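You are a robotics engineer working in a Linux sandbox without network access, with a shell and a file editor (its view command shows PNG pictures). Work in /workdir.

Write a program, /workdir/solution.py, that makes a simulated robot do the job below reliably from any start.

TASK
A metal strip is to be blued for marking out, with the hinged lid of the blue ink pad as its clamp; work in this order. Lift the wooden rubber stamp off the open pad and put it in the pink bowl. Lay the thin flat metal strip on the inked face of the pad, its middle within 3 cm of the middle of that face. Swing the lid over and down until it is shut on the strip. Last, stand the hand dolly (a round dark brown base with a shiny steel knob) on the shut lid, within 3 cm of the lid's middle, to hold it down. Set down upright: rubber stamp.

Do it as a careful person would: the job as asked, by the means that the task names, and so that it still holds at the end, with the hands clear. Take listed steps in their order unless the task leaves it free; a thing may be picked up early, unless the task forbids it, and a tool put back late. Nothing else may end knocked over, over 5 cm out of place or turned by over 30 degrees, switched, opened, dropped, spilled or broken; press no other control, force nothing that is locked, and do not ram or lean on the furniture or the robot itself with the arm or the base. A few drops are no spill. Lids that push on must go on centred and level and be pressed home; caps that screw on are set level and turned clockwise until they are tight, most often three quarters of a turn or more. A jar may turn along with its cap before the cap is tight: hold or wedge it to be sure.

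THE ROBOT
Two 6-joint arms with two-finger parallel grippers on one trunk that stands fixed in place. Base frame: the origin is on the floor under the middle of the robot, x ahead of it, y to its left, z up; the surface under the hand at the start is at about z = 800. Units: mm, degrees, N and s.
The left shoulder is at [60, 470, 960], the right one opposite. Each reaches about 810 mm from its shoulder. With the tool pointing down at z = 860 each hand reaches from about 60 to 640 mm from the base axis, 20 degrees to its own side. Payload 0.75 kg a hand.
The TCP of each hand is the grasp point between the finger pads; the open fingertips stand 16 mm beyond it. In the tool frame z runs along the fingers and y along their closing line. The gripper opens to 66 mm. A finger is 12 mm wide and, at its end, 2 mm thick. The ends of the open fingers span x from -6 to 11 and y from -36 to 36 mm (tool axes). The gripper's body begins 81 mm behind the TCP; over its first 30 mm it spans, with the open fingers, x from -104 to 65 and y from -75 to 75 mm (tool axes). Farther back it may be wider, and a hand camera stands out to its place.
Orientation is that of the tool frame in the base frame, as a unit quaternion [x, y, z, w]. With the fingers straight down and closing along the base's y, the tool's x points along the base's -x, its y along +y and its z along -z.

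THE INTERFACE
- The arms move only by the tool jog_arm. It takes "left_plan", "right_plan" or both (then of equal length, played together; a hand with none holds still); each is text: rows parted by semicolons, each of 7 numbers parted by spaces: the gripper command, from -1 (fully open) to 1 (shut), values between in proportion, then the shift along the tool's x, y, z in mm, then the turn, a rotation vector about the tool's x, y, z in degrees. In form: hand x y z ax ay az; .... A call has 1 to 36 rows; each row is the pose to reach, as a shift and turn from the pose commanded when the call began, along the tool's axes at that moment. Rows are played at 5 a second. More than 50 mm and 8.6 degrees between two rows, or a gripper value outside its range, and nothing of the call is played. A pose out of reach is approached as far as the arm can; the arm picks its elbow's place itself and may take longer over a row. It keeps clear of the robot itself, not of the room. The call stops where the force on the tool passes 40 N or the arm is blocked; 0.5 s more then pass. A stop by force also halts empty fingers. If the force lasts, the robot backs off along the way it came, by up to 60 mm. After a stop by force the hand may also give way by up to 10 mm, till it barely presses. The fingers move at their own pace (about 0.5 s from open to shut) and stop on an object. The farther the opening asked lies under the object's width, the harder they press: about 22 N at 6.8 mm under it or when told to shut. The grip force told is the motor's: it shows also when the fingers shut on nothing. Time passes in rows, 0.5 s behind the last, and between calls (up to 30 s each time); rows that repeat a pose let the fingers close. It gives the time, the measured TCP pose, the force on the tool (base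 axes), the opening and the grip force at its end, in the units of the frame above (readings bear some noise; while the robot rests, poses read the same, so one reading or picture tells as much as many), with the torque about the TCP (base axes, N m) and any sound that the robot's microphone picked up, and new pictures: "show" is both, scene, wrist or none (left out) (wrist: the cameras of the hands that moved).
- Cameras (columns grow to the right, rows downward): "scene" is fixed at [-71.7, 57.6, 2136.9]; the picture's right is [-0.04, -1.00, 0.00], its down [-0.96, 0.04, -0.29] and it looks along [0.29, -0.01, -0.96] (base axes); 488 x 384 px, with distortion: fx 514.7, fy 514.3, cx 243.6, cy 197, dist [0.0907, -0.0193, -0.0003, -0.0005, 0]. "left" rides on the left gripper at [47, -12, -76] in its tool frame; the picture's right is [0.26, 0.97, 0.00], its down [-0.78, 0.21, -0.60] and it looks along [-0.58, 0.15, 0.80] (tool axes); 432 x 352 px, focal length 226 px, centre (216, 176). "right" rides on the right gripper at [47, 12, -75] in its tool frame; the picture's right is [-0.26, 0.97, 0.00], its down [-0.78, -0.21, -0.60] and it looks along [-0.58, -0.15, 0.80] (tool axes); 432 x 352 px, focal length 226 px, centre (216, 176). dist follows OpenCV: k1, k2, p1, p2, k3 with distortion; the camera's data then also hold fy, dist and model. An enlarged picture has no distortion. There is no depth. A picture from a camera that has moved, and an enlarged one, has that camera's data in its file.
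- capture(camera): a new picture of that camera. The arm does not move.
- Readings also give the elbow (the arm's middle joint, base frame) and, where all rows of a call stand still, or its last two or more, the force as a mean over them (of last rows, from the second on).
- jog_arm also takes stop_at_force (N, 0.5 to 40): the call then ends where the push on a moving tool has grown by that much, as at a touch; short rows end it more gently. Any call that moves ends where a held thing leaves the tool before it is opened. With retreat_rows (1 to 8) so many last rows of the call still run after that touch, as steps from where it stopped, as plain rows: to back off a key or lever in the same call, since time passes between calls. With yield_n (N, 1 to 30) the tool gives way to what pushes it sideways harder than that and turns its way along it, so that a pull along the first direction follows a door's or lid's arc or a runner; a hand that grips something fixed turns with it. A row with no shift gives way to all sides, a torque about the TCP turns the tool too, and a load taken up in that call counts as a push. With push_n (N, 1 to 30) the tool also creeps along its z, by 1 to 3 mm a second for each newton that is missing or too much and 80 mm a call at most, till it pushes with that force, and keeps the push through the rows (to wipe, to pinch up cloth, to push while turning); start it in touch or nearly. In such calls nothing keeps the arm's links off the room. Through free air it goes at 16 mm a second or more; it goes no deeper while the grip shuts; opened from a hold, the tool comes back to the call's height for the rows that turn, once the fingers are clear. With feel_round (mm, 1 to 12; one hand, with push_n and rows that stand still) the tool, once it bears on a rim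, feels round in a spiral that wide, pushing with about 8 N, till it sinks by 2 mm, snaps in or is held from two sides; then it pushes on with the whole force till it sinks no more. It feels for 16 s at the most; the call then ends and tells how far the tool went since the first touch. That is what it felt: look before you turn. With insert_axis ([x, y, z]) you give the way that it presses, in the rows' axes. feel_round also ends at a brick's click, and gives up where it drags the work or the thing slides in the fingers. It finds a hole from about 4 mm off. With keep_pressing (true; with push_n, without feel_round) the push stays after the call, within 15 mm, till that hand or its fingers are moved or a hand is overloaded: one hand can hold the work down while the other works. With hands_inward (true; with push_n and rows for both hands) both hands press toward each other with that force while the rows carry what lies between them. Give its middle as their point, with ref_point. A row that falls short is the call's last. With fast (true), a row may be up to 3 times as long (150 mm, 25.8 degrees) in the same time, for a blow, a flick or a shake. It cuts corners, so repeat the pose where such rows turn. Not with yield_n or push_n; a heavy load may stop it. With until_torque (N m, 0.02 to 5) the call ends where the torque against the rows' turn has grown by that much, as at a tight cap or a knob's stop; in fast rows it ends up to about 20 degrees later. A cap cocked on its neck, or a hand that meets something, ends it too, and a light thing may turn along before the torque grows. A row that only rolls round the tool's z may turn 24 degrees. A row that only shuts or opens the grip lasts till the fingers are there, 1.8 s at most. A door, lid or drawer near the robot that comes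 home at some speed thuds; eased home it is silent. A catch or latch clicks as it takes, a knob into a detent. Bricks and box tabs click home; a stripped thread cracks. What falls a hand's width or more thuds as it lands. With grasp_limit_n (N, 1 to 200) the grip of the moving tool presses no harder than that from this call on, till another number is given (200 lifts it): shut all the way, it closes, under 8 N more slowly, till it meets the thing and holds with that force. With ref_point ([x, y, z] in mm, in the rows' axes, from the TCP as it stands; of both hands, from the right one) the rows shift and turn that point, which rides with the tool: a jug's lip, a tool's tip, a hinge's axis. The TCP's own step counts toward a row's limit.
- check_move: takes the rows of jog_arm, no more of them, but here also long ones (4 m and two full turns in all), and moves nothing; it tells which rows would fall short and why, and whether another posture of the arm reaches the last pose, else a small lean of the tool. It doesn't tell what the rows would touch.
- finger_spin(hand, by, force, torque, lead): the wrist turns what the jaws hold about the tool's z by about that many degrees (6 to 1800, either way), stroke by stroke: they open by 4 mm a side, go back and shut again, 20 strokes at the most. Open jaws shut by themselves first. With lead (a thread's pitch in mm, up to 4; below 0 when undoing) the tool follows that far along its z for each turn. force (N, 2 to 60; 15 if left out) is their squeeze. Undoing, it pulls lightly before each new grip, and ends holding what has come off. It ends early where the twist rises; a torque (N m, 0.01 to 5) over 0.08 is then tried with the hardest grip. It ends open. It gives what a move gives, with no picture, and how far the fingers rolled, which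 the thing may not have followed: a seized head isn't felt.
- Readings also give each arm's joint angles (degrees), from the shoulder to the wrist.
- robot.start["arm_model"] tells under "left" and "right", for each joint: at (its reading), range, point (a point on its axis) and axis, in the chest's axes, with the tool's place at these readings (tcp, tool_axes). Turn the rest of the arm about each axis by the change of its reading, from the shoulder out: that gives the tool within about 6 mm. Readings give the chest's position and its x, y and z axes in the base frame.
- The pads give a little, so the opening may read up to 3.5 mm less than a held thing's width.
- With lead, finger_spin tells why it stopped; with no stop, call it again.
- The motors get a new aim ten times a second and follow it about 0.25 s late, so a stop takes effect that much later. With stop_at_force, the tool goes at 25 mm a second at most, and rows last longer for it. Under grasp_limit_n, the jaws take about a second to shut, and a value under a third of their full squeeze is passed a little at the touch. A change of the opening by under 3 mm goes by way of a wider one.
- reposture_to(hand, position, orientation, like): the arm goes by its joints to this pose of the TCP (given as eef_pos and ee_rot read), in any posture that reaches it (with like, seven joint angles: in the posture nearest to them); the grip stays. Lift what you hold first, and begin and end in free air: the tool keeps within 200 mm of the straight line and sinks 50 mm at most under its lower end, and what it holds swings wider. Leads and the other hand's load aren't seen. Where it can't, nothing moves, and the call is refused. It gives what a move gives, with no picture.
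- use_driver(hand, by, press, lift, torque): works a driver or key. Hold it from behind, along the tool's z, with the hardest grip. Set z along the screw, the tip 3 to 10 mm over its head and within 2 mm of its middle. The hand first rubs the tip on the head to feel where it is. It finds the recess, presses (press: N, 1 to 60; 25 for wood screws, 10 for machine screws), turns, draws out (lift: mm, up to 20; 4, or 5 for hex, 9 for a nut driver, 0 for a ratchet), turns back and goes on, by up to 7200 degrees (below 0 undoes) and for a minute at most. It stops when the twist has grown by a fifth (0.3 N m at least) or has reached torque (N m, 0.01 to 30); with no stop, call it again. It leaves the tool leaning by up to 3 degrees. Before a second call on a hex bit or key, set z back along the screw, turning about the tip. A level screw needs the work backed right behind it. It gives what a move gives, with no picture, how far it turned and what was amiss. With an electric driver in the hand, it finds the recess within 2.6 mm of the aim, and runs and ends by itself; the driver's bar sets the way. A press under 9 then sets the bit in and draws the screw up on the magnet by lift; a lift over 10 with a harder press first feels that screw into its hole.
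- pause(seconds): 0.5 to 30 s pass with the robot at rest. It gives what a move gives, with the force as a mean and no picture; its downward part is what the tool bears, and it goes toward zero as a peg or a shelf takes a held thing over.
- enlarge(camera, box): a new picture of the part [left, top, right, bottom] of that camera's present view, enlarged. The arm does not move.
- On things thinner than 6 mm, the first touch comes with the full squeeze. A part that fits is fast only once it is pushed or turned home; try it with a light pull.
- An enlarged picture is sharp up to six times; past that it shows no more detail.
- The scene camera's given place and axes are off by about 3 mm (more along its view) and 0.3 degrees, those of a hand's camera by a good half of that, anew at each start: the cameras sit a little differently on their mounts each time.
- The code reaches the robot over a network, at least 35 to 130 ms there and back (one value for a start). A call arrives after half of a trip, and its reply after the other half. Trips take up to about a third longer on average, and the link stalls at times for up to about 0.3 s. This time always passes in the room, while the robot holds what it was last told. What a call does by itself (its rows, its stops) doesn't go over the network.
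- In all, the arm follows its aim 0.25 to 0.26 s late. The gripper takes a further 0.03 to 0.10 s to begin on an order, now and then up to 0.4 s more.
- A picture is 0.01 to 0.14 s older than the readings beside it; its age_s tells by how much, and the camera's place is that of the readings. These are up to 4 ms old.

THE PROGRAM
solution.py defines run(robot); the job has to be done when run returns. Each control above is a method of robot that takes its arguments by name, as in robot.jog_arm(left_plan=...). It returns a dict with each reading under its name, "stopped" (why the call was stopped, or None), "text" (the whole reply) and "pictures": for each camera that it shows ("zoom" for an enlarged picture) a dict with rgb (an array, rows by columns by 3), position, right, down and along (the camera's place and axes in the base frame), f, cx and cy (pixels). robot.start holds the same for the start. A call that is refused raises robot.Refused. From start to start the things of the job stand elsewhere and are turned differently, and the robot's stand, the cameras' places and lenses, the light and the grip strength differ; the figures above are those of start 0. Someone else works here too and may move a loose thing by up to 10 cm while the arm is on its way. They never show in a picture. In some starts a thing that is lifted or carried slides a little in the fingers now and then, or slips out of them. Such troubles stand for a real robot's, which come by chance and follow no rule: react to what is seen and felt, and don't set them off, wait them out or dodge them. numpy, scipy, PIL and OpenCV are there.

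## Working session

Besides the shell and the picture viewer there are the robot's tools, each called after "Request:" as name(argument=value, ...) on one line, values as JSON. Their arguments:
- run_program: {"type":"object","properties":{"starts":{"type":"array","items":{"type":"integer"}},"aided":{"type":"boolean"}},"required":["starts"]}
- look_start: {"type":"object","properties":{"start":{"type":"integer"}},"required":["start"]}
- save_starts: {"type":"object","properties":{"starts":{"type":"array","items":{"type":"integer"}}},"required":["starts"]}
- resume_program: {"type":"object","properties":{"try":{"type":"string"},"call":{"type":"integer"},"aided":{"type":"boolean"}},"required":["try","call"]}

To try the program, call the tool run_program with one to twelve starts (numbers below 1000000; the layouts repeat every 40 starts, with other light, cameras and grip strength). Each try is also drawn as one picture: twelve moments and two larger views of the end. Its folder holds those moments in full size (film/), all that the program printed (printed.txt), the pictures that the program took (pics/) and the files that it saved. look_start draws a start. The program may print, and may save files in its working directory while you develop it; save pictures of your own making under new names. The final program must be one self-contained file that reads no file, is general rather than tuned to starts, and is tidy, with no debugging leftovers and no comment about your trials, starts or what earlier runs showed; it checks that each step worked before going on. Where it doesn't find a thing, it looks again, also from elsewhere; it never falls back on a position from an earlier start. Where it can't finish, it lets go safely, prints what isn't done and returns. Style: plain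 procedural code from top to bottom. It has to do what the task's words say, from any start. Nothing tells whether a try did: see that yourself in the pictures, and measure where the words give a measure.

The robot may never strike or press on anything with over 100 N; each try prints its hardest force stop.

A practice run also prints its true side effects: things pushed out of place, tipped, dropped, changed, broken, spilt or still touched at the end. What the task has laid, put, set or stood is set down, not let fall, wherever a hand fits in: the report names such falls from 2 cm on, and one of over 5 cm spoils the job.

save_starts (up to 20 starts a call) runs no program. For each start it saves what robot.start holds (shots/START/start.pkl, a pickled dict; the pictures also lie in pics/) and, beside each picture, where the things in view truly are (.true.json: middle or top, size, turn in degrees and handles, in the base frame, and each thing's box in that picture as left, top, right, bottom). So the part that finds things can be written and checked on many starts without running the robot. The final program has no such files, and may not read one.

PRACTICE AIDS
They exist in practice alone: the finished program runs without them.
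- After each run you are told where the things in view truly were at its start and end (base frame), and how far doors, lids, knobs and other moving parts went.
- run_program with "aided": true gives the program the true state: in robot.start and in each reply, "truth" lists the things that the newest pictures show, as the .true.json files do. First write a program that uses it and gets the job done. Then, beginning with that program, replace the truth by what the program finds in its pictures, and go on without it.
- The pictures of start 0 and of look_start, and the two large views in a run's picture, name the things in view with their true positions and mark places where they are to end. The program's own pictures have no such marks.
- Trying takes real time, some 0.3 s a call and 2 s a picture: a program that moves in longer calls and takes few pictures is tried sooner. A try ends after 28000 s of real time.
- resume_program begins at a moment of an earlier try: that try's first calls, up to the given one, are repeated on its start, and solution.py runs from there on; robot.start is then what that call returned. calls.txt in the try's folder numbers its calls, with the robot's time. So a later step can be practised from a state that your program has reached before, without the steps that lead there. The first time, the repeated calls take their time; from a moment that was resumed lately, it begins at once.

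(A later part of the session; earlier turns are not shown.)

View /workdir/dev/m0.png

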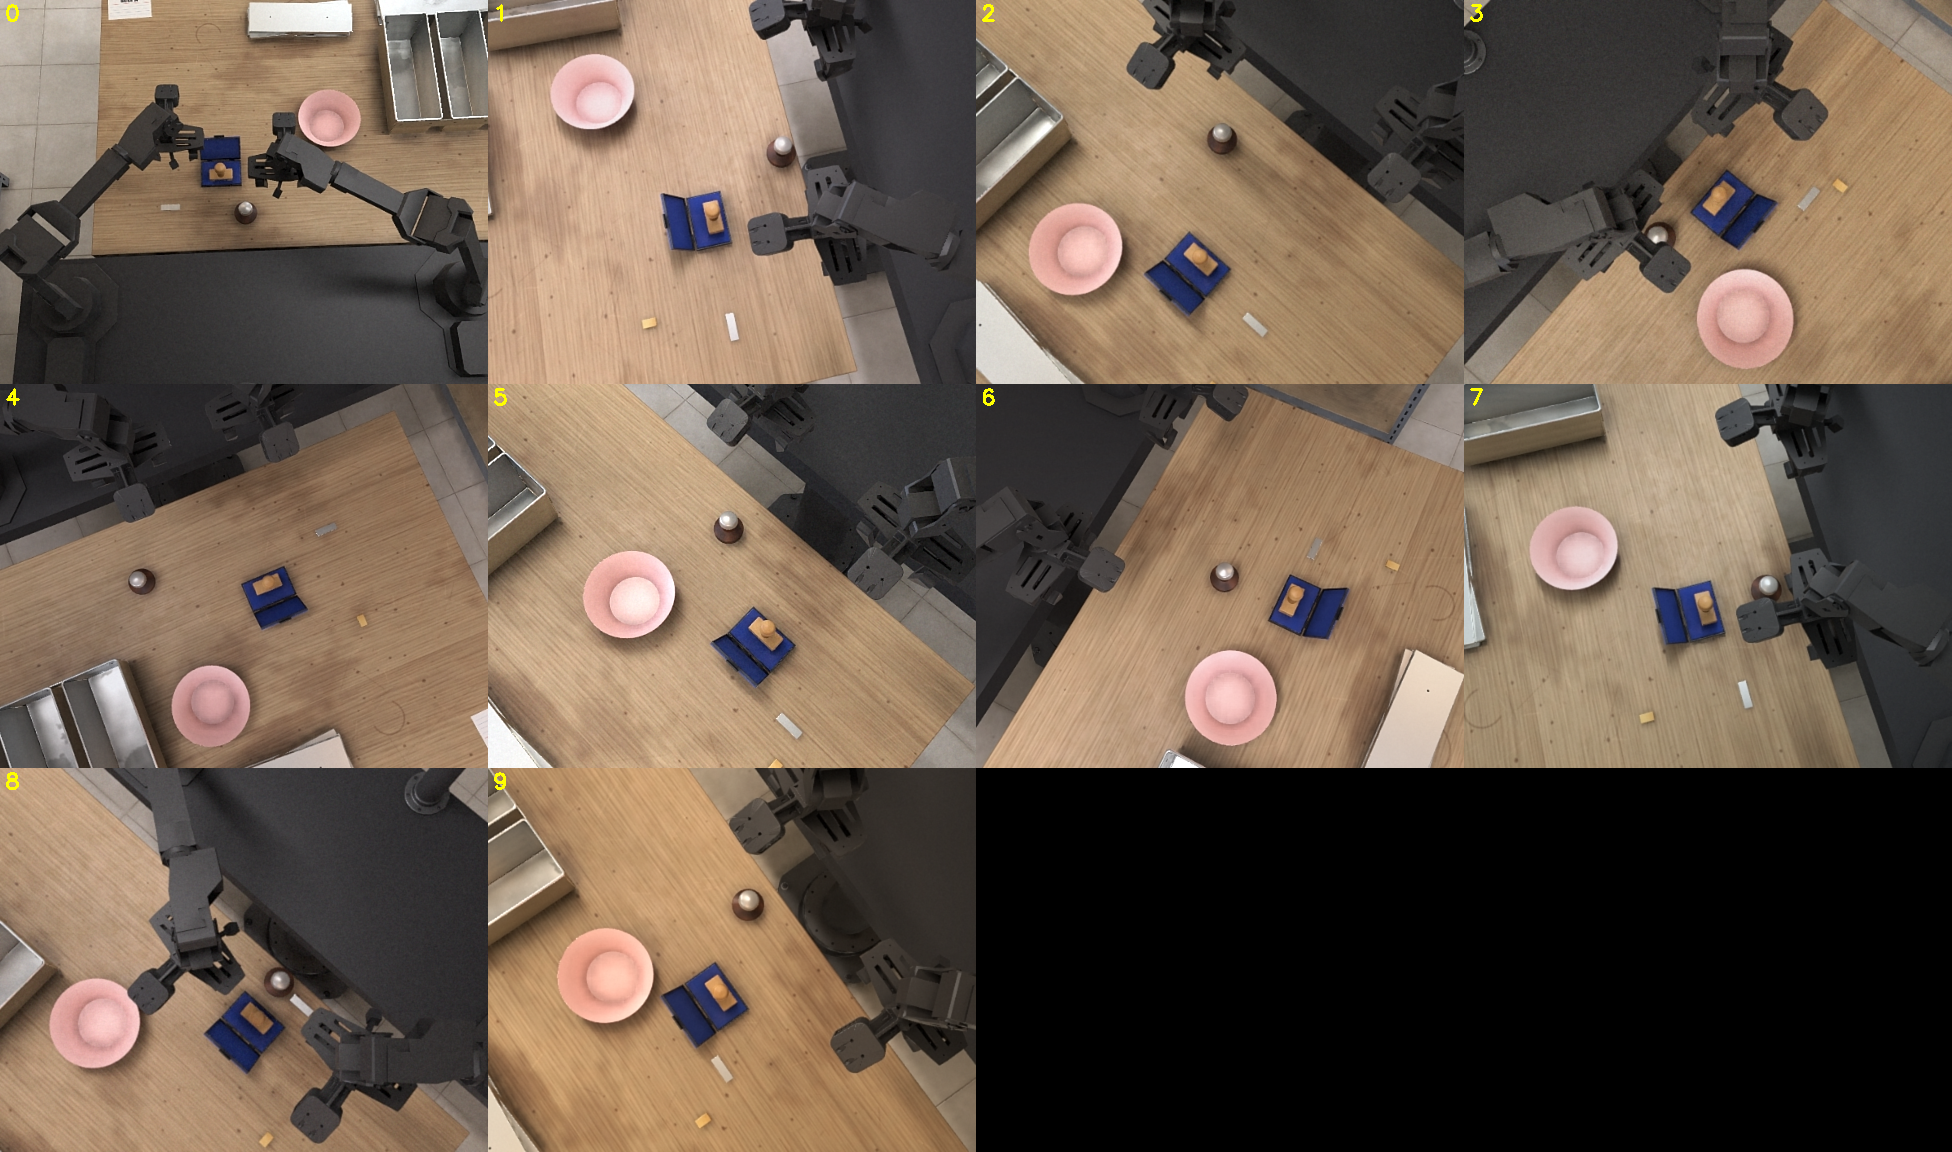

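View /workdir/dev/m10.png

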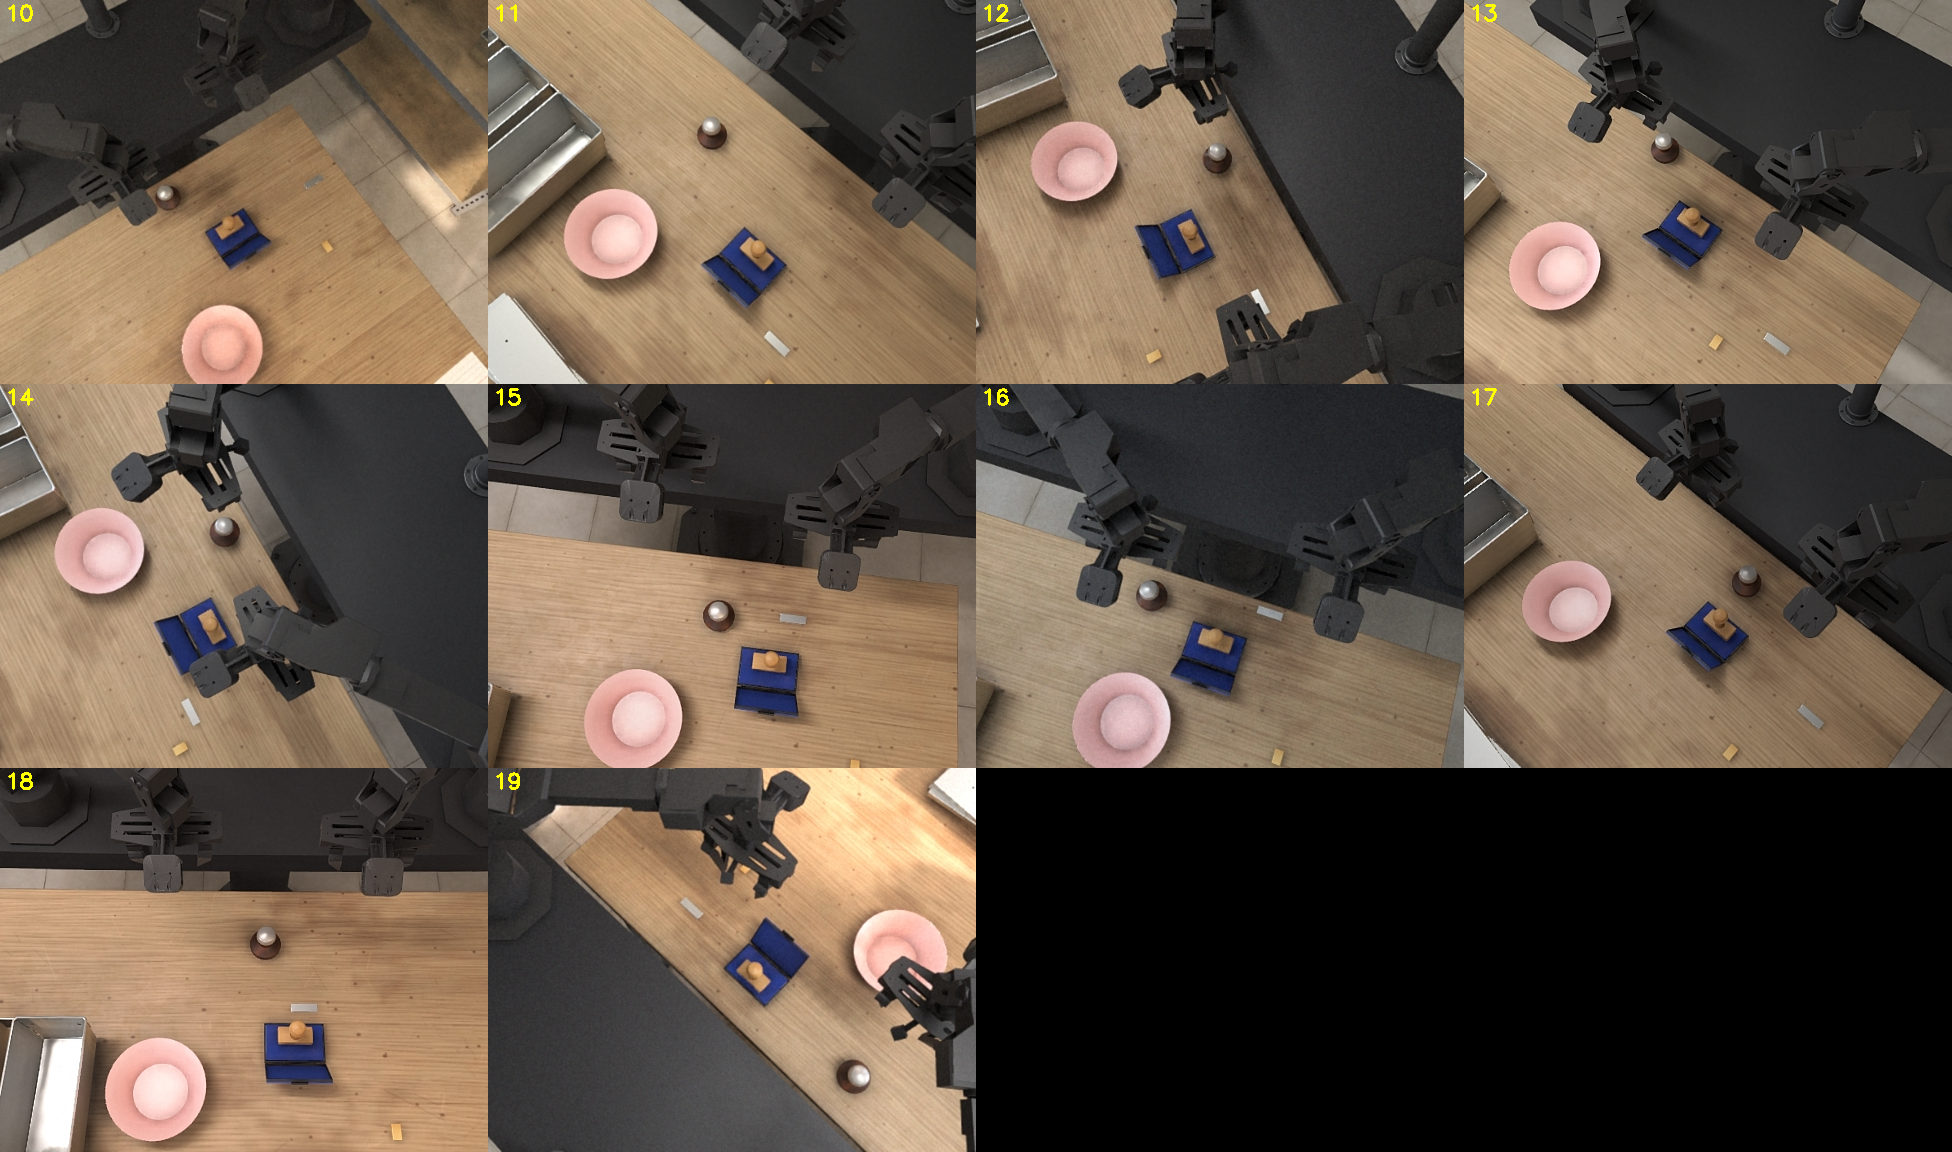

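View /workdir/dev/m20.png

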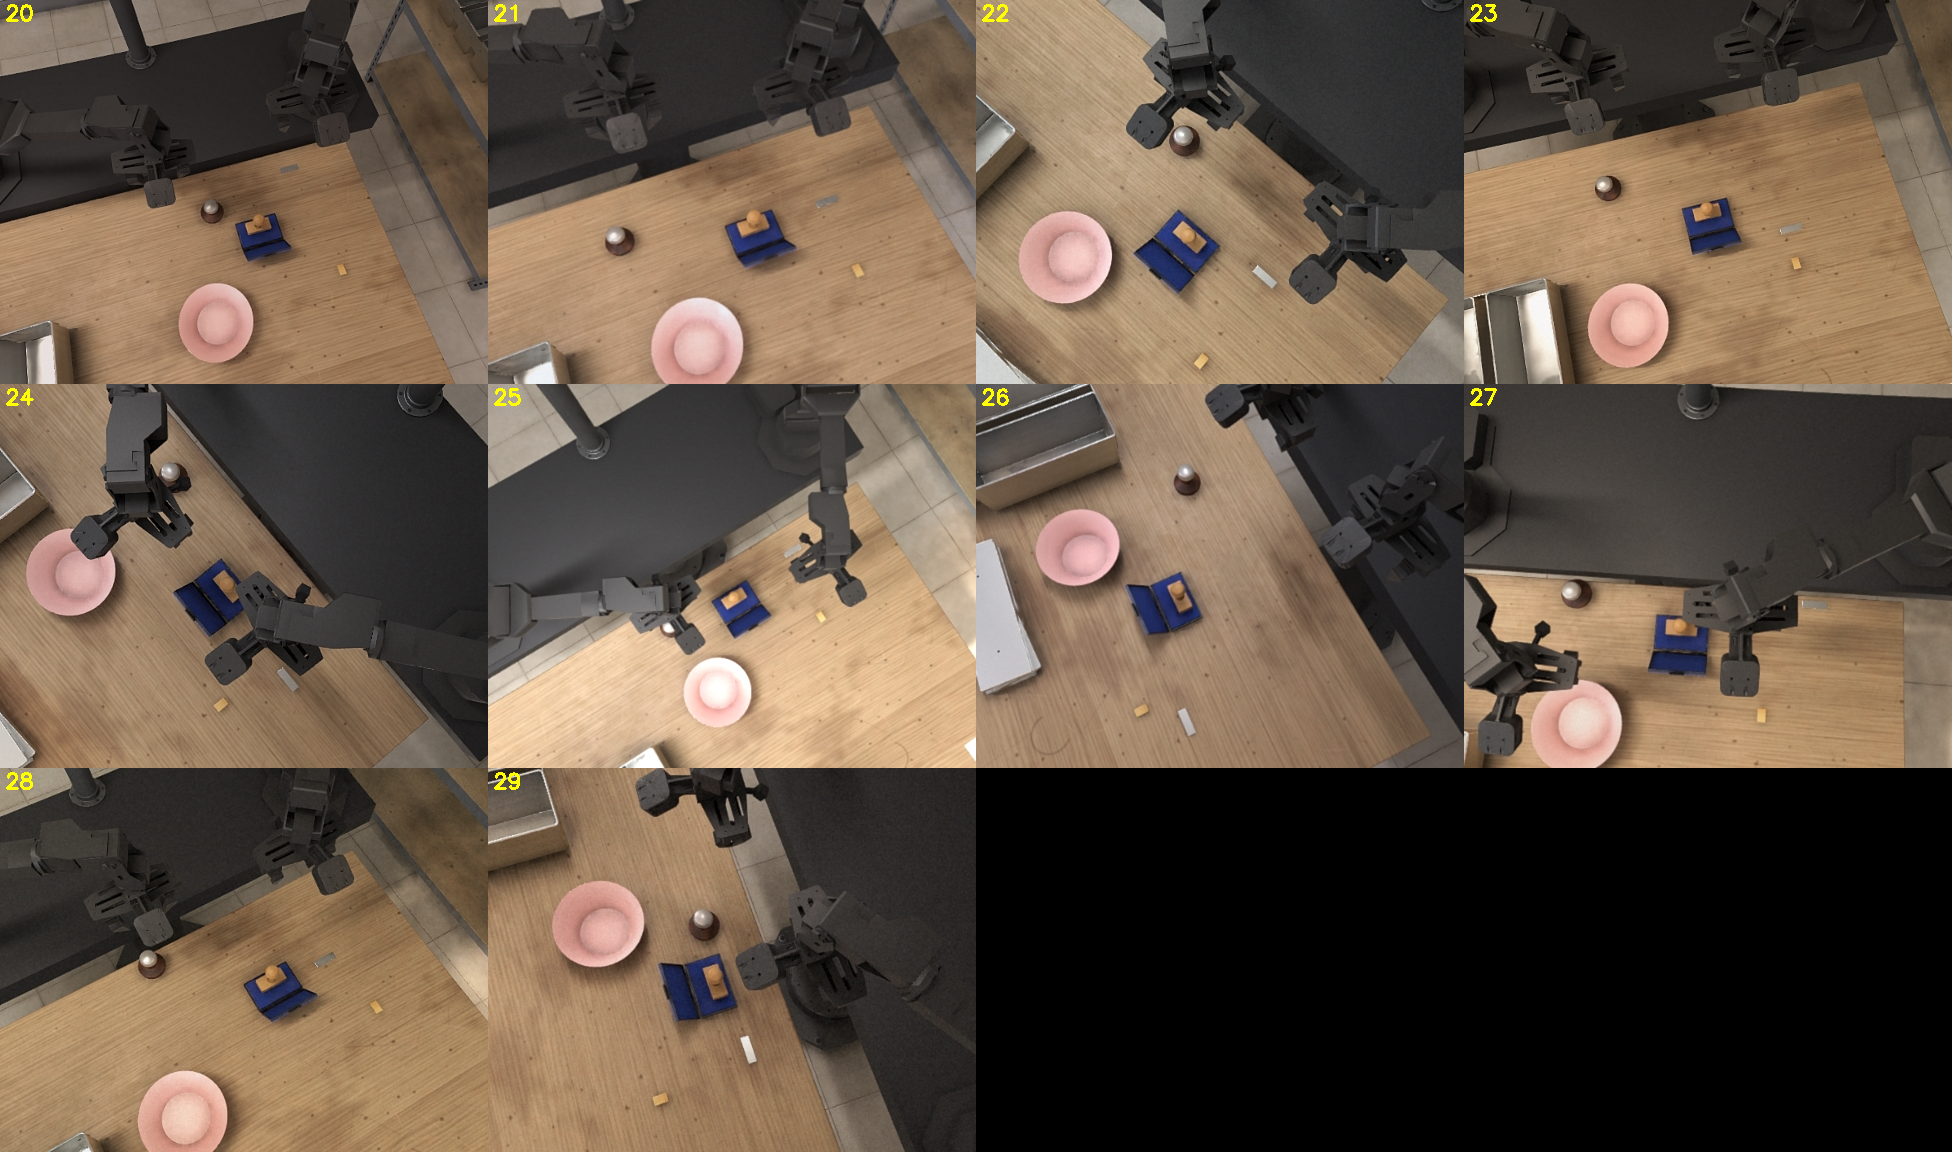

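View /workdir/dev/m30.png

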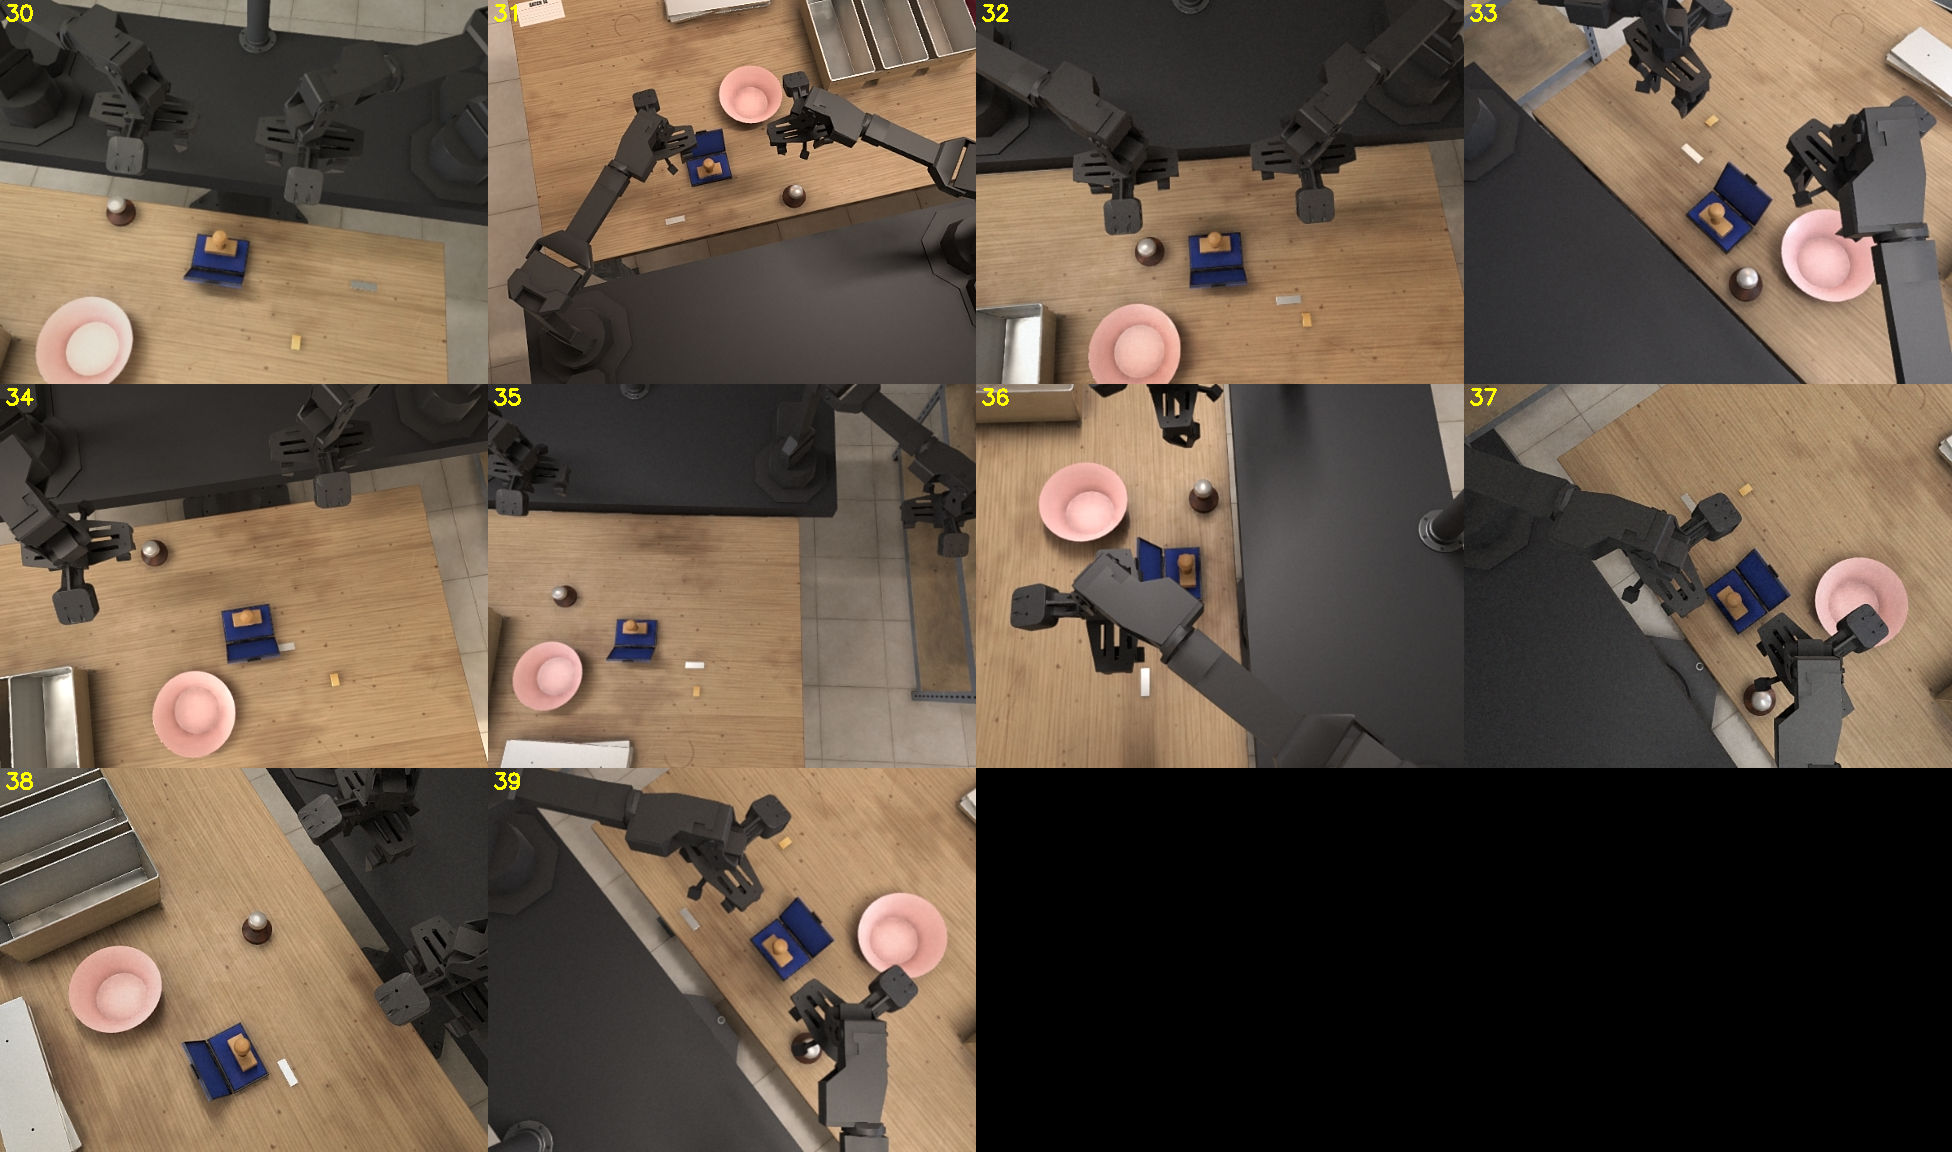

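```bash
cd /workdir; cat > solution.py <<'E'
import numpy as np, pickle, cv2, os
from scipy.spatial.transform import Rotation as Rot
def run(robot):
    print(os.getcwd(), os.path.exists('/workdir/dev'))
    log=[]
    st={'r':robot.start}
    def call(name,**k):
        r=getattr(robot,name)(**k); log.append((name,k,r))
        if 'left_eef_pos' in r: st['r']=r
        return r
    def pose(h):
        return np.array(st['r'][h+'_eef_pos']), Rot.from_quat(st['r'][h+'_ee_rot'])
    def move(h,p,R,g=-1,n=2,show=None):
        for i in range(n):
            p0,R0=pose(h)
            d=R0.inv().apply(np.array(p)-p0); w=np.degrees((R0.inv()*R).as_rotvec())
            m=int(max(2,np.ceil(np.linalg.norm(d)/30),np.ceil(np.linalg.norm(w)/7)))
            rows=';'.join(' '.join(f'{v:.2f}' for v in [g,*(d*(j+1)/m),*(w*(j+1)/m)]) for j in range(m))
            r=call('jog_arm',**{h+'_plan':rows})
            p1,R1=pose(h)
            print(h,i,'err',(p1-p).round(1),np.degrees((R1*R.inv()).as_rotvec()).round(1),r[h+'_wrist_force'],r['stopped'],r['clock'])
        return r
    def tool(az,tilt):
        return Rot.from_euler('z',az,degrees=True)*Rot.from_euler('y',180-tilt,degrees=True)
    T={t['name']:t for t in robot.start['truth'] if 'top' not in t} if isinstance(robot.start['truth'],list) else print(robot.start['truth'])
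    r=move('left',[250,420,1050],tool(0,0)); print(r['text']); print([k for k in r])
    move('right',[250,-420,1050],tool(0,0))
    r=call('capture',camera='scene'); print(r['text']); print([k for k in r])
    for n in ('ink pad','hand dolly','aluminium offcut','pink bowl'):
        b=T[n]['box']; c=np.array([b[0]+b[2],b[1]+b[3]])/2
        hw=max(40,(b[2]-b[0])*.7)
        r=call('enlarge',camera='scene',box=[int(c[0]-hw),int(c[1]-hw*.8),int(c[0]+hw),int(c[1]+hw*.8)])
    print(r['text'],{k:(v if k!='rgb' else v.shape) for k,v in r['pictures']['zoom'].items()})
    s=np.array(T['rubber stamp']['centre'])
    for z,t in ((1020,0),(960,0),(925,0),(925,30),(925,50)):
        move('left',[s[0]-(z-875)*np.tan(np.radians(t)),s[1],z],tool(0,t),n=3)
        call('capture',camera='left')
    move('left',[s[0]-60,s[1],1000],tool(0,0))
    s=np.array(T['hand dolly']['centre'])
    for z,t in ((1000,0),(900,0),(900,40)):
        move('left',[s[0]-(z-850)*np.tan(np.radians(t)),s[1],z],tool(0,t),n=3)
        call('capture',camera='left')
    move('left',[s[0],s[1],1000],tool(0,0))
    s=np.array(T['aluminium offcut']['centre'])
    for z,g in ((1000,-1),(900,-1),(850,-1),(850,0),(850,1)):
        move('left',[s[0],s[1],z],tool(0,0),g=g,n=3)
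        call('capture',camera='left')
    move('left',[250,420,1050],tool(0,0))
    s=np.array(T['pink bowl']['centre'])
    for z,t in ((1020,0),(920,0),(920,40)):
        move('right',[s[0]-(z-850)*np.tan(np.radians(t)),s[1],z],tool(0,t),n=3)
        call('capture',camera='right')
    pickle.dump(log,open('log.pkl','wb'))
E
cat > dev/reach.py <<'E'
import json,numpy as np
for s in range(40):
    T={}
    for c in ('scene','left','right'):
        for x in json.load(open(f'shots/{s}/pics/000_{c}.true.json'))['things']:
            T.setdefault(x['name'],x.get('centre',x.get('top')))
    def tilt(p,z,sy):
        r=np.hypot(p[0]-60,p[1]-sy)
        for t in range(0,91):
            if np.hypot(r-200*np.sin(np.radians(t)),z+200*np.cos(np.radians(t))-960)<595: return t
        return 99
    o=f'{s:2d}'
    for a,b,z in (('rubber stamp','pink bowl',900),('aluminium offcut','ink pad',830),('hand dolly','ink pad',880)):
        if b not in T: o+='   ??'+' '*20; continue
        o+=f'  | {a[:5]} '+' '.join(f'{h}:{tilt(T[a],z,y):2d},{tilt(T[b],z,y):2d}' for h,y in (('L',470),('R',-470)))
    p=np.array(T['ink pad'])+[85,0,0]
    o+=f" | lid L:{tilt(p+[0,35,0],875,470)} R:{tilt(p-[0,35,0],875,-470)}"
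    print(o)
E
python3 dev/reach.py
```

```text
 0  | rubbe L: 0,99 R:25, 0  | alumi L: 0, 0 R:56,23  | hand  L: 0, 0 R: 0,25 | lid L:0 R:31
 1  | rubbe L: 0,99 R:43,28  | alumi L: 0, 0 R:99,43  | hand  L: 0, 0 R: 0,44 | lid L:10 R:56
 2  | rubbe L:42,99 R:22,30  | alumi L:13,43 R:68,21  | hand  L:39,44 R: 0,23 | lid L:61 R:37
 3  | rubbe L: 0,29 R:17,14  | alumi L: 0, 0 R:99,15  | hand  L: 0, 0 R: 0,17 | lid L:0 R:20
 4  | rubbe L:11,99 R:32,40  | alumi L: 0,10 R:99,31  | hand  L:57,12 R: 0,33 | lid L:25 R:45
 5  | rubbe L: 0,64 R:59,30  | alumi L: 0, 0 R:99,62  | hand  L: 6, 0 R: 0,61 | lid L:3 R:99
 6  | rubbe L:20,60 R:99,25  | alumi L: 1,20 R:99,99  | hand  L: 0,22 R:47,99 | lid L:40 R:99
 7  | rubbe L: 0,99 R:22,34  | alumi L: 0, 0 R:99,20  | hand  L: 0, 0 R: 1,22 | lid L:6 R:30
 8  | rubbe L: 0,99 R: 6, 3  | alumi L: 0, 0 R: 6, 4  | hand  L: 0, 0 R: 0, 6 | lid L:0 R:11
 9  | rubbe L:15,99 R:19,26  | alumi L: 7,13 R:78,18  | hand  L:16,15 R: 0,20 | lid L:26 R:31
10  | rubbe L:11,99 R: 4,25  | alumi L: 0,10 R:99, 3  | hand  L:10,12 R: 0, 5 | lid L:21 R:15
11  | rubbe L: 9,99 R:30,26  | alumi L: 5, 8 R:99,29  | hand  L:43,10 R: 0,31 | lid L:22 R:42
12  | rubbe L: 0,49 R:32, 6  | alumi L: 0, 0 R:99,31  | hand  L: 0, 0 R: 0,33 | lid L:0 R:38
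13  | rubbe L: 0,99 R: 0,12  | alumi L: 0, 0 R:99, 0  | hand  L:21, 0 R: 0, 0 | lid L:4 R:4
14  | rubbe L: 3,99 R: 3, 0  | alumi L: 0, 1 R:51, 1  | hand  L:26, 3 R: 0, 3 | lid L:11 R:11
15  | rubbe L: 0,99 R:40,22  | alumi L: 0, 0 R:31,39  | hand  L: 3, 0 R: 0,41 | lid L:12 R:52
16  | rubbe L: 0,51 R:12,26  | alumi L: 0, 0 R:18,10  | hand  L:16, 0 R: 0,13 | lid L:0 R:19
17  | rubbe L: 0,71 R:26, 7  | alumi L: 0, 0 R:99,24  | hand  L: 0, 0 R: 5,26 | lid L:0 R:31
18  | rubbe L:19,99 R:39,20  | alumi L: 0,18 R:30,39  | hand  L: 0,20 R: 0,41 | lid L:34 R:56
19  | rubbe L: 0,63 R: 0, 0  | alumi L: 0, 0 R:33, 0  | hand  L:56, 0 R: 0, 0 | lid L:0 R:0
20  | rubbe L: 0,32 R:46,42  | alumi L: 0, 0 R:99,46  | hand  L: 0, 0 R: 7,47 | lid L:0 R:52
21  | rubbe L: 0,71 R:35,34  | alumi L: 0, 0 R:99,34  | hand  L:34, 0 R: 0,36 | lid L:0 R:44
22  | rubbe L:26,99 R: 5,22  | alumi L: 0,25 R:30, 3  | hand  L:39,26 R: 0, 6 | lid L:36 R:17
23  | rubbe L: 4,99 R:25,29  | alumi L: 0, 2 R:99,24  | hand  L:34, 4 R: 0,26 | lid L:16 R:35
24  | rubbe L: 0,99 R: 2, 0  | alumi L: 0, 0 R:99, 0  | hand  L:34, 0 R: 0, 2 | lid L:0 R:7
25  | rubbe L: 0,35 R:16,11  | alumi L: 0, 0 R:99,14  | hand  L: 6, 0 R: 0,16 | lid L:0 R:20
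26  | rubbe L:42,99 R:21,31  | alumi L:20,42 R:99,21  | hand  L:99,44 R: 0,23 | lid L:60 R:37
27  | rubbe L: 0,63 R: 0, 0  | alumi L: 0, 0 R:53, 0  | hand  L:37, 0 R: 0, 0 | lid L:0 R:0
28  | rubbe L: 0,99 R:42,14  | alumi L: 0, 0 R:99,42  | hand  L: 0, 0 R: 0,43 | lid L:0 R:51
29  | rubbe L: 0,72 R:14,14  | alumi L: 0, 0 R:45,12  | hand  L:14, 0 R: 0,14 | lid L:1 R:21
30  | rubbe L: 0,99 R: 0, 0  | alumi L: 0, 0 R:99, 0  | hand  L:43, 0 R: 0, 0 | lid L:0 R:0
31  | rubbe L: 0,47 R:25,25  | alumi L: 0, 0 R:41,23  | hand  L: 9, 0 R: 0,25 | lid L:0 R:31
32  | rubbe L: 0,99 R: 2,10  | alumi L: 0, 0 R:60, 0  | hand  L:28, 0 R: 0, 3 | lid L:5 R:10
33  | rubbe L: 0,45 R: 0, 0  | alumi L: 0, 0 R:27, 0  | hand  L:10, 0 R: 0, 0 | lid L:0 R:0
34  | rubbe L:28,99 R: 8,27  | alumi L:26,27 R:35, 6  | hand  L:52,29 R: 0, 8 | lid L:40 R:20
35  | rubbe L:15,99 R:36,28  | alumi L: 9,14 R:99,35  | hand  L:44,16 R: 0,37 | lid L:29 R:50
36  | rubbe L: 0,36 R: 0, 0  | alumi L: 0, 0 R:99, 0  | hand  L: 8, 0 R: 0, 0 | lid L:0 R:0
37  | rubbe L: 0,48 R: 5,10  | alumi L: 0, 0 R:99, 3  | hand  L:15, 0 R: 0, 5 | lid L:0 R:11
38  | rubbe L:19,99 R:40,39  | alumi L: 0,18 R:43,40  | hand  L:40,20 R: 0,41 | lid L:34 R:56
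39  | rubbe L: 0,78 R: 0,13  | alumi L: 0, 0 R:24, 0  | hand  L:34, 0 R: 0, 0 | lid L:5 R:5
```

Request:
run_program(starts=[3], aided=true)

```text
start 3: the program crashed; ended at 7 s after 5 calls; force stops 0; side effects: none; picture: runs/003_start3/film.png
truly, at the start (base frame, mm): rubber stamp middle [341.0, 100.0, 851.0], turned -90.0 degrees; pink bowl top [514.0, -37.0, 804.0], turned 56.0 degrees; aluminium offcut middle [471.0, 213.0, 801.0], turned -90.0 degrees; ink pad middle [351.0, 100.0, 806.0], turned -90.0 degrees; ink pad lid middle [412.0, 100.0, 841.0], turned to 120.6 degrees (shut 0.0, open 170.0); hand dolly middle [303.0, -28.0, 831.0], turned -83.0 degrees; pink bowl middle [514.0, -37.0, 828.0], turned 56.0 degrees; wood chip middle [501.0, 270.0, 802.0], turned -90.0 degrees
truly, at the end (base frame, mm): rubber stamp middle [341.0, 100.0, 851.0], turned -90.0 degrees; pink bowl top [514.0, -37.0, 804.0], turned 56.0 degrees; aluminium offcut middle [471.0, 213.0, 801.0], turned -90.0 degrees; ink pad middle [351.0, 100.0, 806.0], turned -90.0 degrees; ink pad lid middle [412.0, 100.0, 841.0], turned to 120.6 degrees (shut 0.0, open 170.0); hand dolly middle [303.0, -28.0, 831.0], turned -83.0 degrees; wood chip middle [501.0, 270.0, 802.0], turned -90.0 degrees
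truly, parts that move: ink pad lid turns from 0 (shut) to 170 (open) degrees: 120.6 at the start, 120.6 to 120.6 on the way, 120.6 at the end
/workdir/runs/003_start3 True
left 0 err [ 2.9 -0.9  0.8] [-0.2  0.5 -0.1] [10.1, -3.2, 6.6] None 2.1
left 1 err [-0.6  1.7 -0.6] [-0.1  0.2 -0. ] [11.8, -0.9, 5.4] None 3.1
clock: 3.1
left_eef_pos: [249.4, 421.7, 1049.4]
left_ee_rot: [0.0, 1.0, -0.001, -0.002]
left_wrist_force: [11.8, -0.9, 5.4]
left_moment: [-0.03, 0.21, -0.02]
left_width: 65.9
left_gripper_force: 0.1
left_joint angles: [14.2, -31.1, 0.0, 120.8, 0.2, 90.5, 14.1]
left_elbow: [-41.0, 495.0, 1247.9]
right_eef_pos: [285.6, -51.0, 1039.9]
right_ee_rot: [0.0, 1.0, -0.005, -0.001]
right_wrist_force: [4.3, 7.4, 4.0]
right_moment: [-0.26, 0.24, 0.02]
right_width: 65.9
right_gripper_force: 0.1
right_joint angles: [61.7, 24.7, 0.0, 59.2, -0.1, 96.6, 61.7]
right_elbow: [145.0, -312.0, 1208.0]
left joints allow a turn about the tool's z of: [190.0, -160.0]
chest position: [-0.1, 0.0, 959.9]
chest axes: [[1.0, 0.0, 0.0], [0.0, 1.0, 0.0], [0.0, 0.0, 1.0]]
['stopped', 'text', 'clock', 'left_eef_pos', 'left_ee_rot', 'left_wrist_force', 'left_moment', 'left_width', 'left_gripper_force', 'left_joint angles', 'left_elbow', 'right_eef_pos', 'right_ee_rot', 'right_wrist_force', 'right_moment', 'right_width', 'right_gripper_force', 'right_joint angles', 'right_elbow', "left joints allow a turn about the tool's z of", 'chest position', 'chest axes', 'truth', 'pictures']
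right 0 err [ 2.1  0.  -0.9] [0.7 0.3 0. ] [9.9, 3.9, 4.3] None 6.4
right 1 err [-0.1 -0.5 -0.1] [ 0.3  0.  -0.1] [11.0, 0.5, 4.0] None 7.3
taken
['stopped', 'text', 'taken', 'truth', 'pictures']
Traceback (most recent call last):
  File "solution.py", line 30, in run
    b=T[n]['box']; c=np.array([b[0]+b[2],b[1]+b[3]])/2
      ~~~~^^^^^^^
KeyError: 'box'
```

```bash
cd /workdir; python3 - <<'E'
s=open('solution.py').read()
s=s.replace("""        b=T[n]['box']; c=np.array([b[0]+b[2],b[1]+b[3]])/2
        hw=max(40,(b[2]-b[0])*.7)
""","""        P=robot.start['pictures']['scene']; d=np.array(T[n]['centre'])+[25*(n=='ink pad'),0,0]-P['position']
        c=np.array([P['cx'],P['cy']])+P['f']*np.array([d@P['right'],d@P['down']])/(d@P['along'])
        hw=60 if n in('ink pad','pink bowl') else 40
""")
open('solution.py','w').write(s)
E
```

```text
(no output)
```

Request:
run_program(starts=[3], aided=true)

```text
start 3: the program ran to its end; ended at 74 s after 79 calls; force stops 0; side effects: none; picture: runs/004_start3/film.png
truly, at the start (base frame, mm): rubber stamp middle [341.0, 100.0, 851.0], turned -90.0 degrees; pink bowl top [514.0, -37.0, 804.0], turned 56.0 degrees; aluminium offcut middle [471.0, 213.0, 801.0], turned -90.0 degrees; ink pad middle [351.0, 100.0, 806.0], turned -90.0 degrees; ink pad lid middle [412.0, 100.0, 841.0], turned to 120.6 degrees (shut 0.0, open 170.0); hand dolly middle [303.0, -28.0, 831.0], turned -83.0 degrees; pink bowl middle [514.0, -37.0, 828.0], turned 56.0 degrees; wood chip middle [501.0, 270.0, 802.0], turned -90.0 degrees
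truly, at the end (base frame, mm): rubber stamp middle [341.0, 100.0, 851.0], turned -90.0 degrees; pink bowl top [514.0, -37.0, 804.0], turned 56.0 degrees; aluminium offcut middle [471.0, 213.0, 801.0], turned -90.0 degrees; ink pad middle [351.0, 100.0, 806.0], turned -90.0 degrees; ink pad lid middle [412.0, 100.0, 841.0], turned to 120.6 degrees (shut 0.0, open 170.0); hand dolly middle [303.0, -28.0, 831.0], turned -83.0 degrees; pink bowl middle [514.0, -37.0, 828.0], turned 56.0 degrees; wood chip middle [501.0, 270.0, 802.0], turned -90.0 degrees
truly, parts that move: ink pad lid turns from 0 (shut) to 170 (open) degrees: 120.6 at the start, 120.6 to 120.6 on the way, 120.6 at the end
-1.4, -7.9] None 31.9
left 0 err [-0.7 -1.1 11.6] [-0.9 -0.5  0.1] [11.5, -23.2, 2.1] None 33.3
left 1 err [0.8 0.  7.1] [-0.9 -0.5 -0.2] [-4.6, 7.0, -3.3] None 34.3
left 2 err [1.3 0.7 8.3] [-0.7 -0.6 -0.2] [-8.6, 20.2, -0.5] None 35.2
left 0 err [  1.2  -0.3 -18. ] [1.8 0.8 0.5] [3.5, -21.6, -3.4] None 37.0
left 1 err [-0.5  0.2 -2.5] [ 0.4 -0.2 -0.1] [3.5, -22.2, -3.7] None 38.0
left 2 err [-0.4  1.  -0.7] [ 0.1 -0.3  0. ] [1.7, -15.2, -5.4] None 38.9
left 0 err [-2.3  1.6 22.1] [-2.4 -0.3 -0.3] [-6.7, 14.1, -4.6] None 41.0
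left 1 err [ 1.2 -0.1 -0.4] [0.  0.3 0. ] [-8.7, 17.3, -4.3] None 42.0
left 0 err [ -1.6  -0.9 -16.3] [0.9 1.9 0.1] [19.2, -11.2, 2.9] None 44.5
left 1 err [-0.2  1.5 -3.5] [0.3 0.3 0.1] [3.2, -2.8, -6.0] None 45.5
left 2 err [ 0.7  1.  -0.5] [-0.   0.   0.1] [1.1, -0.7, -8.7] None 46.5
left 0 err [ 5.  -1.9 24.3] [-1.6 -2.5 -0.3] [2.7, -1.9, 7.1] None 47.8
left 1 err [ 0.6 -0.3  0.2] [-0.1 -0.1  0.1] [2.4, -0.9, 6.8] None 48.8
left 2 err [ 0.4 -0.1 -1.2] [-0.   0.1  0.1] [0.4, 0.4, 6.3] None 49.7
left 0 err [ 0.  -0.2  1.2] [-0.   0.   0.1] [2.1, -1.8, 5.2] None 50.7
left 1 err [-0.6  0.1 -1.8] [ 0.   0.2 -0.2] [-1.9, 0.3, 5.7] None 51.7
left 2 err [-0.4  0.6 -2.2] [ 0.3  0.1 -0.3] [-8.2, 5.5, 1.2] None 52.6
left 0 err [-1.3  0.1 -2.3] [0.2 0.3 0. ] [-3.8, 2.1, 2.3] None 53.6
left 1 err [-0.9 -0.2 -2.4] [0.1 0.2 0.3] [0.1, 0.3, 1.6] None 54.6
left 2 err [-0.9 -0.2 -2.5] [0.1 0.2 0. ] [1.9, -1.5, -0.9] None 55.5
left 0 err [ 0.   0.3 -2.4] [0.  0.1 0. ] [10.8, -7.9, -0.1] None 56.5
left 1 err [-0.1  0.5 -2.4] [0.  0.2 0. ] [-1.1, 1.5, -4.2] None 57.5
left 2 err [-1.   0.6 -2.1] [0.3 0.2 0. ] [1.6, 0.7, -3.6] None 58.5
left 0 err [1.4 0.9 2.8] [-0.8 -1.  -0.1] [10.0, -3.9, 3.7] None 61.8
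left 1 err [-1.2  0.6  1.8] [-0.6 -0.7  0.2] [8.2, -0.6, 6.0] None 62.7
right 0 err [-47.3 -73.    7.6] [-0.1  0.  -0. ] [-8.7, -8.7, -2.6] None 66.2
right 1 err [-47.4 -73.    7.7] [-0.1  0.  -0. ] [-8.0, -8.2, -1.9] None 67.0
right 2 err [-46.7 -72.5   6.6] [-0.1  0.  -0. ] [-6.0, -5.4, -0.2] None 67.7
right 0 err [-46.2 -69.8  98.6] [-0.3  0.3 -0. ] [-4.9, -6.5, 1.4] None 68.5
right 1 err [-43.1 -66.3  91.4] [-0.2  0.  -0. ] [-3.3, -3.4, 1.6] None 69.3
right 2 err [-42.6 -64.3  87.5] [-0.2  0.1 -0. ] [-2.5, -3.3, 2.5] None 70.0
right 0 err [ 2.8 -0.2 -5.7] [-0.6  0.4 -0.8] [5.9, 10.1, 2.3] None 71.9
right 1 err [ -0.5  -1.7 -13.2] [-1.2  0.1  0. ] [11.6, 18.0, -2.9] None 72.9
right 2 err [-2.  -0.5 -6. ] [-0.5  0.1  0.4] [5.2, 8.3, -6.5] None 73.8
```

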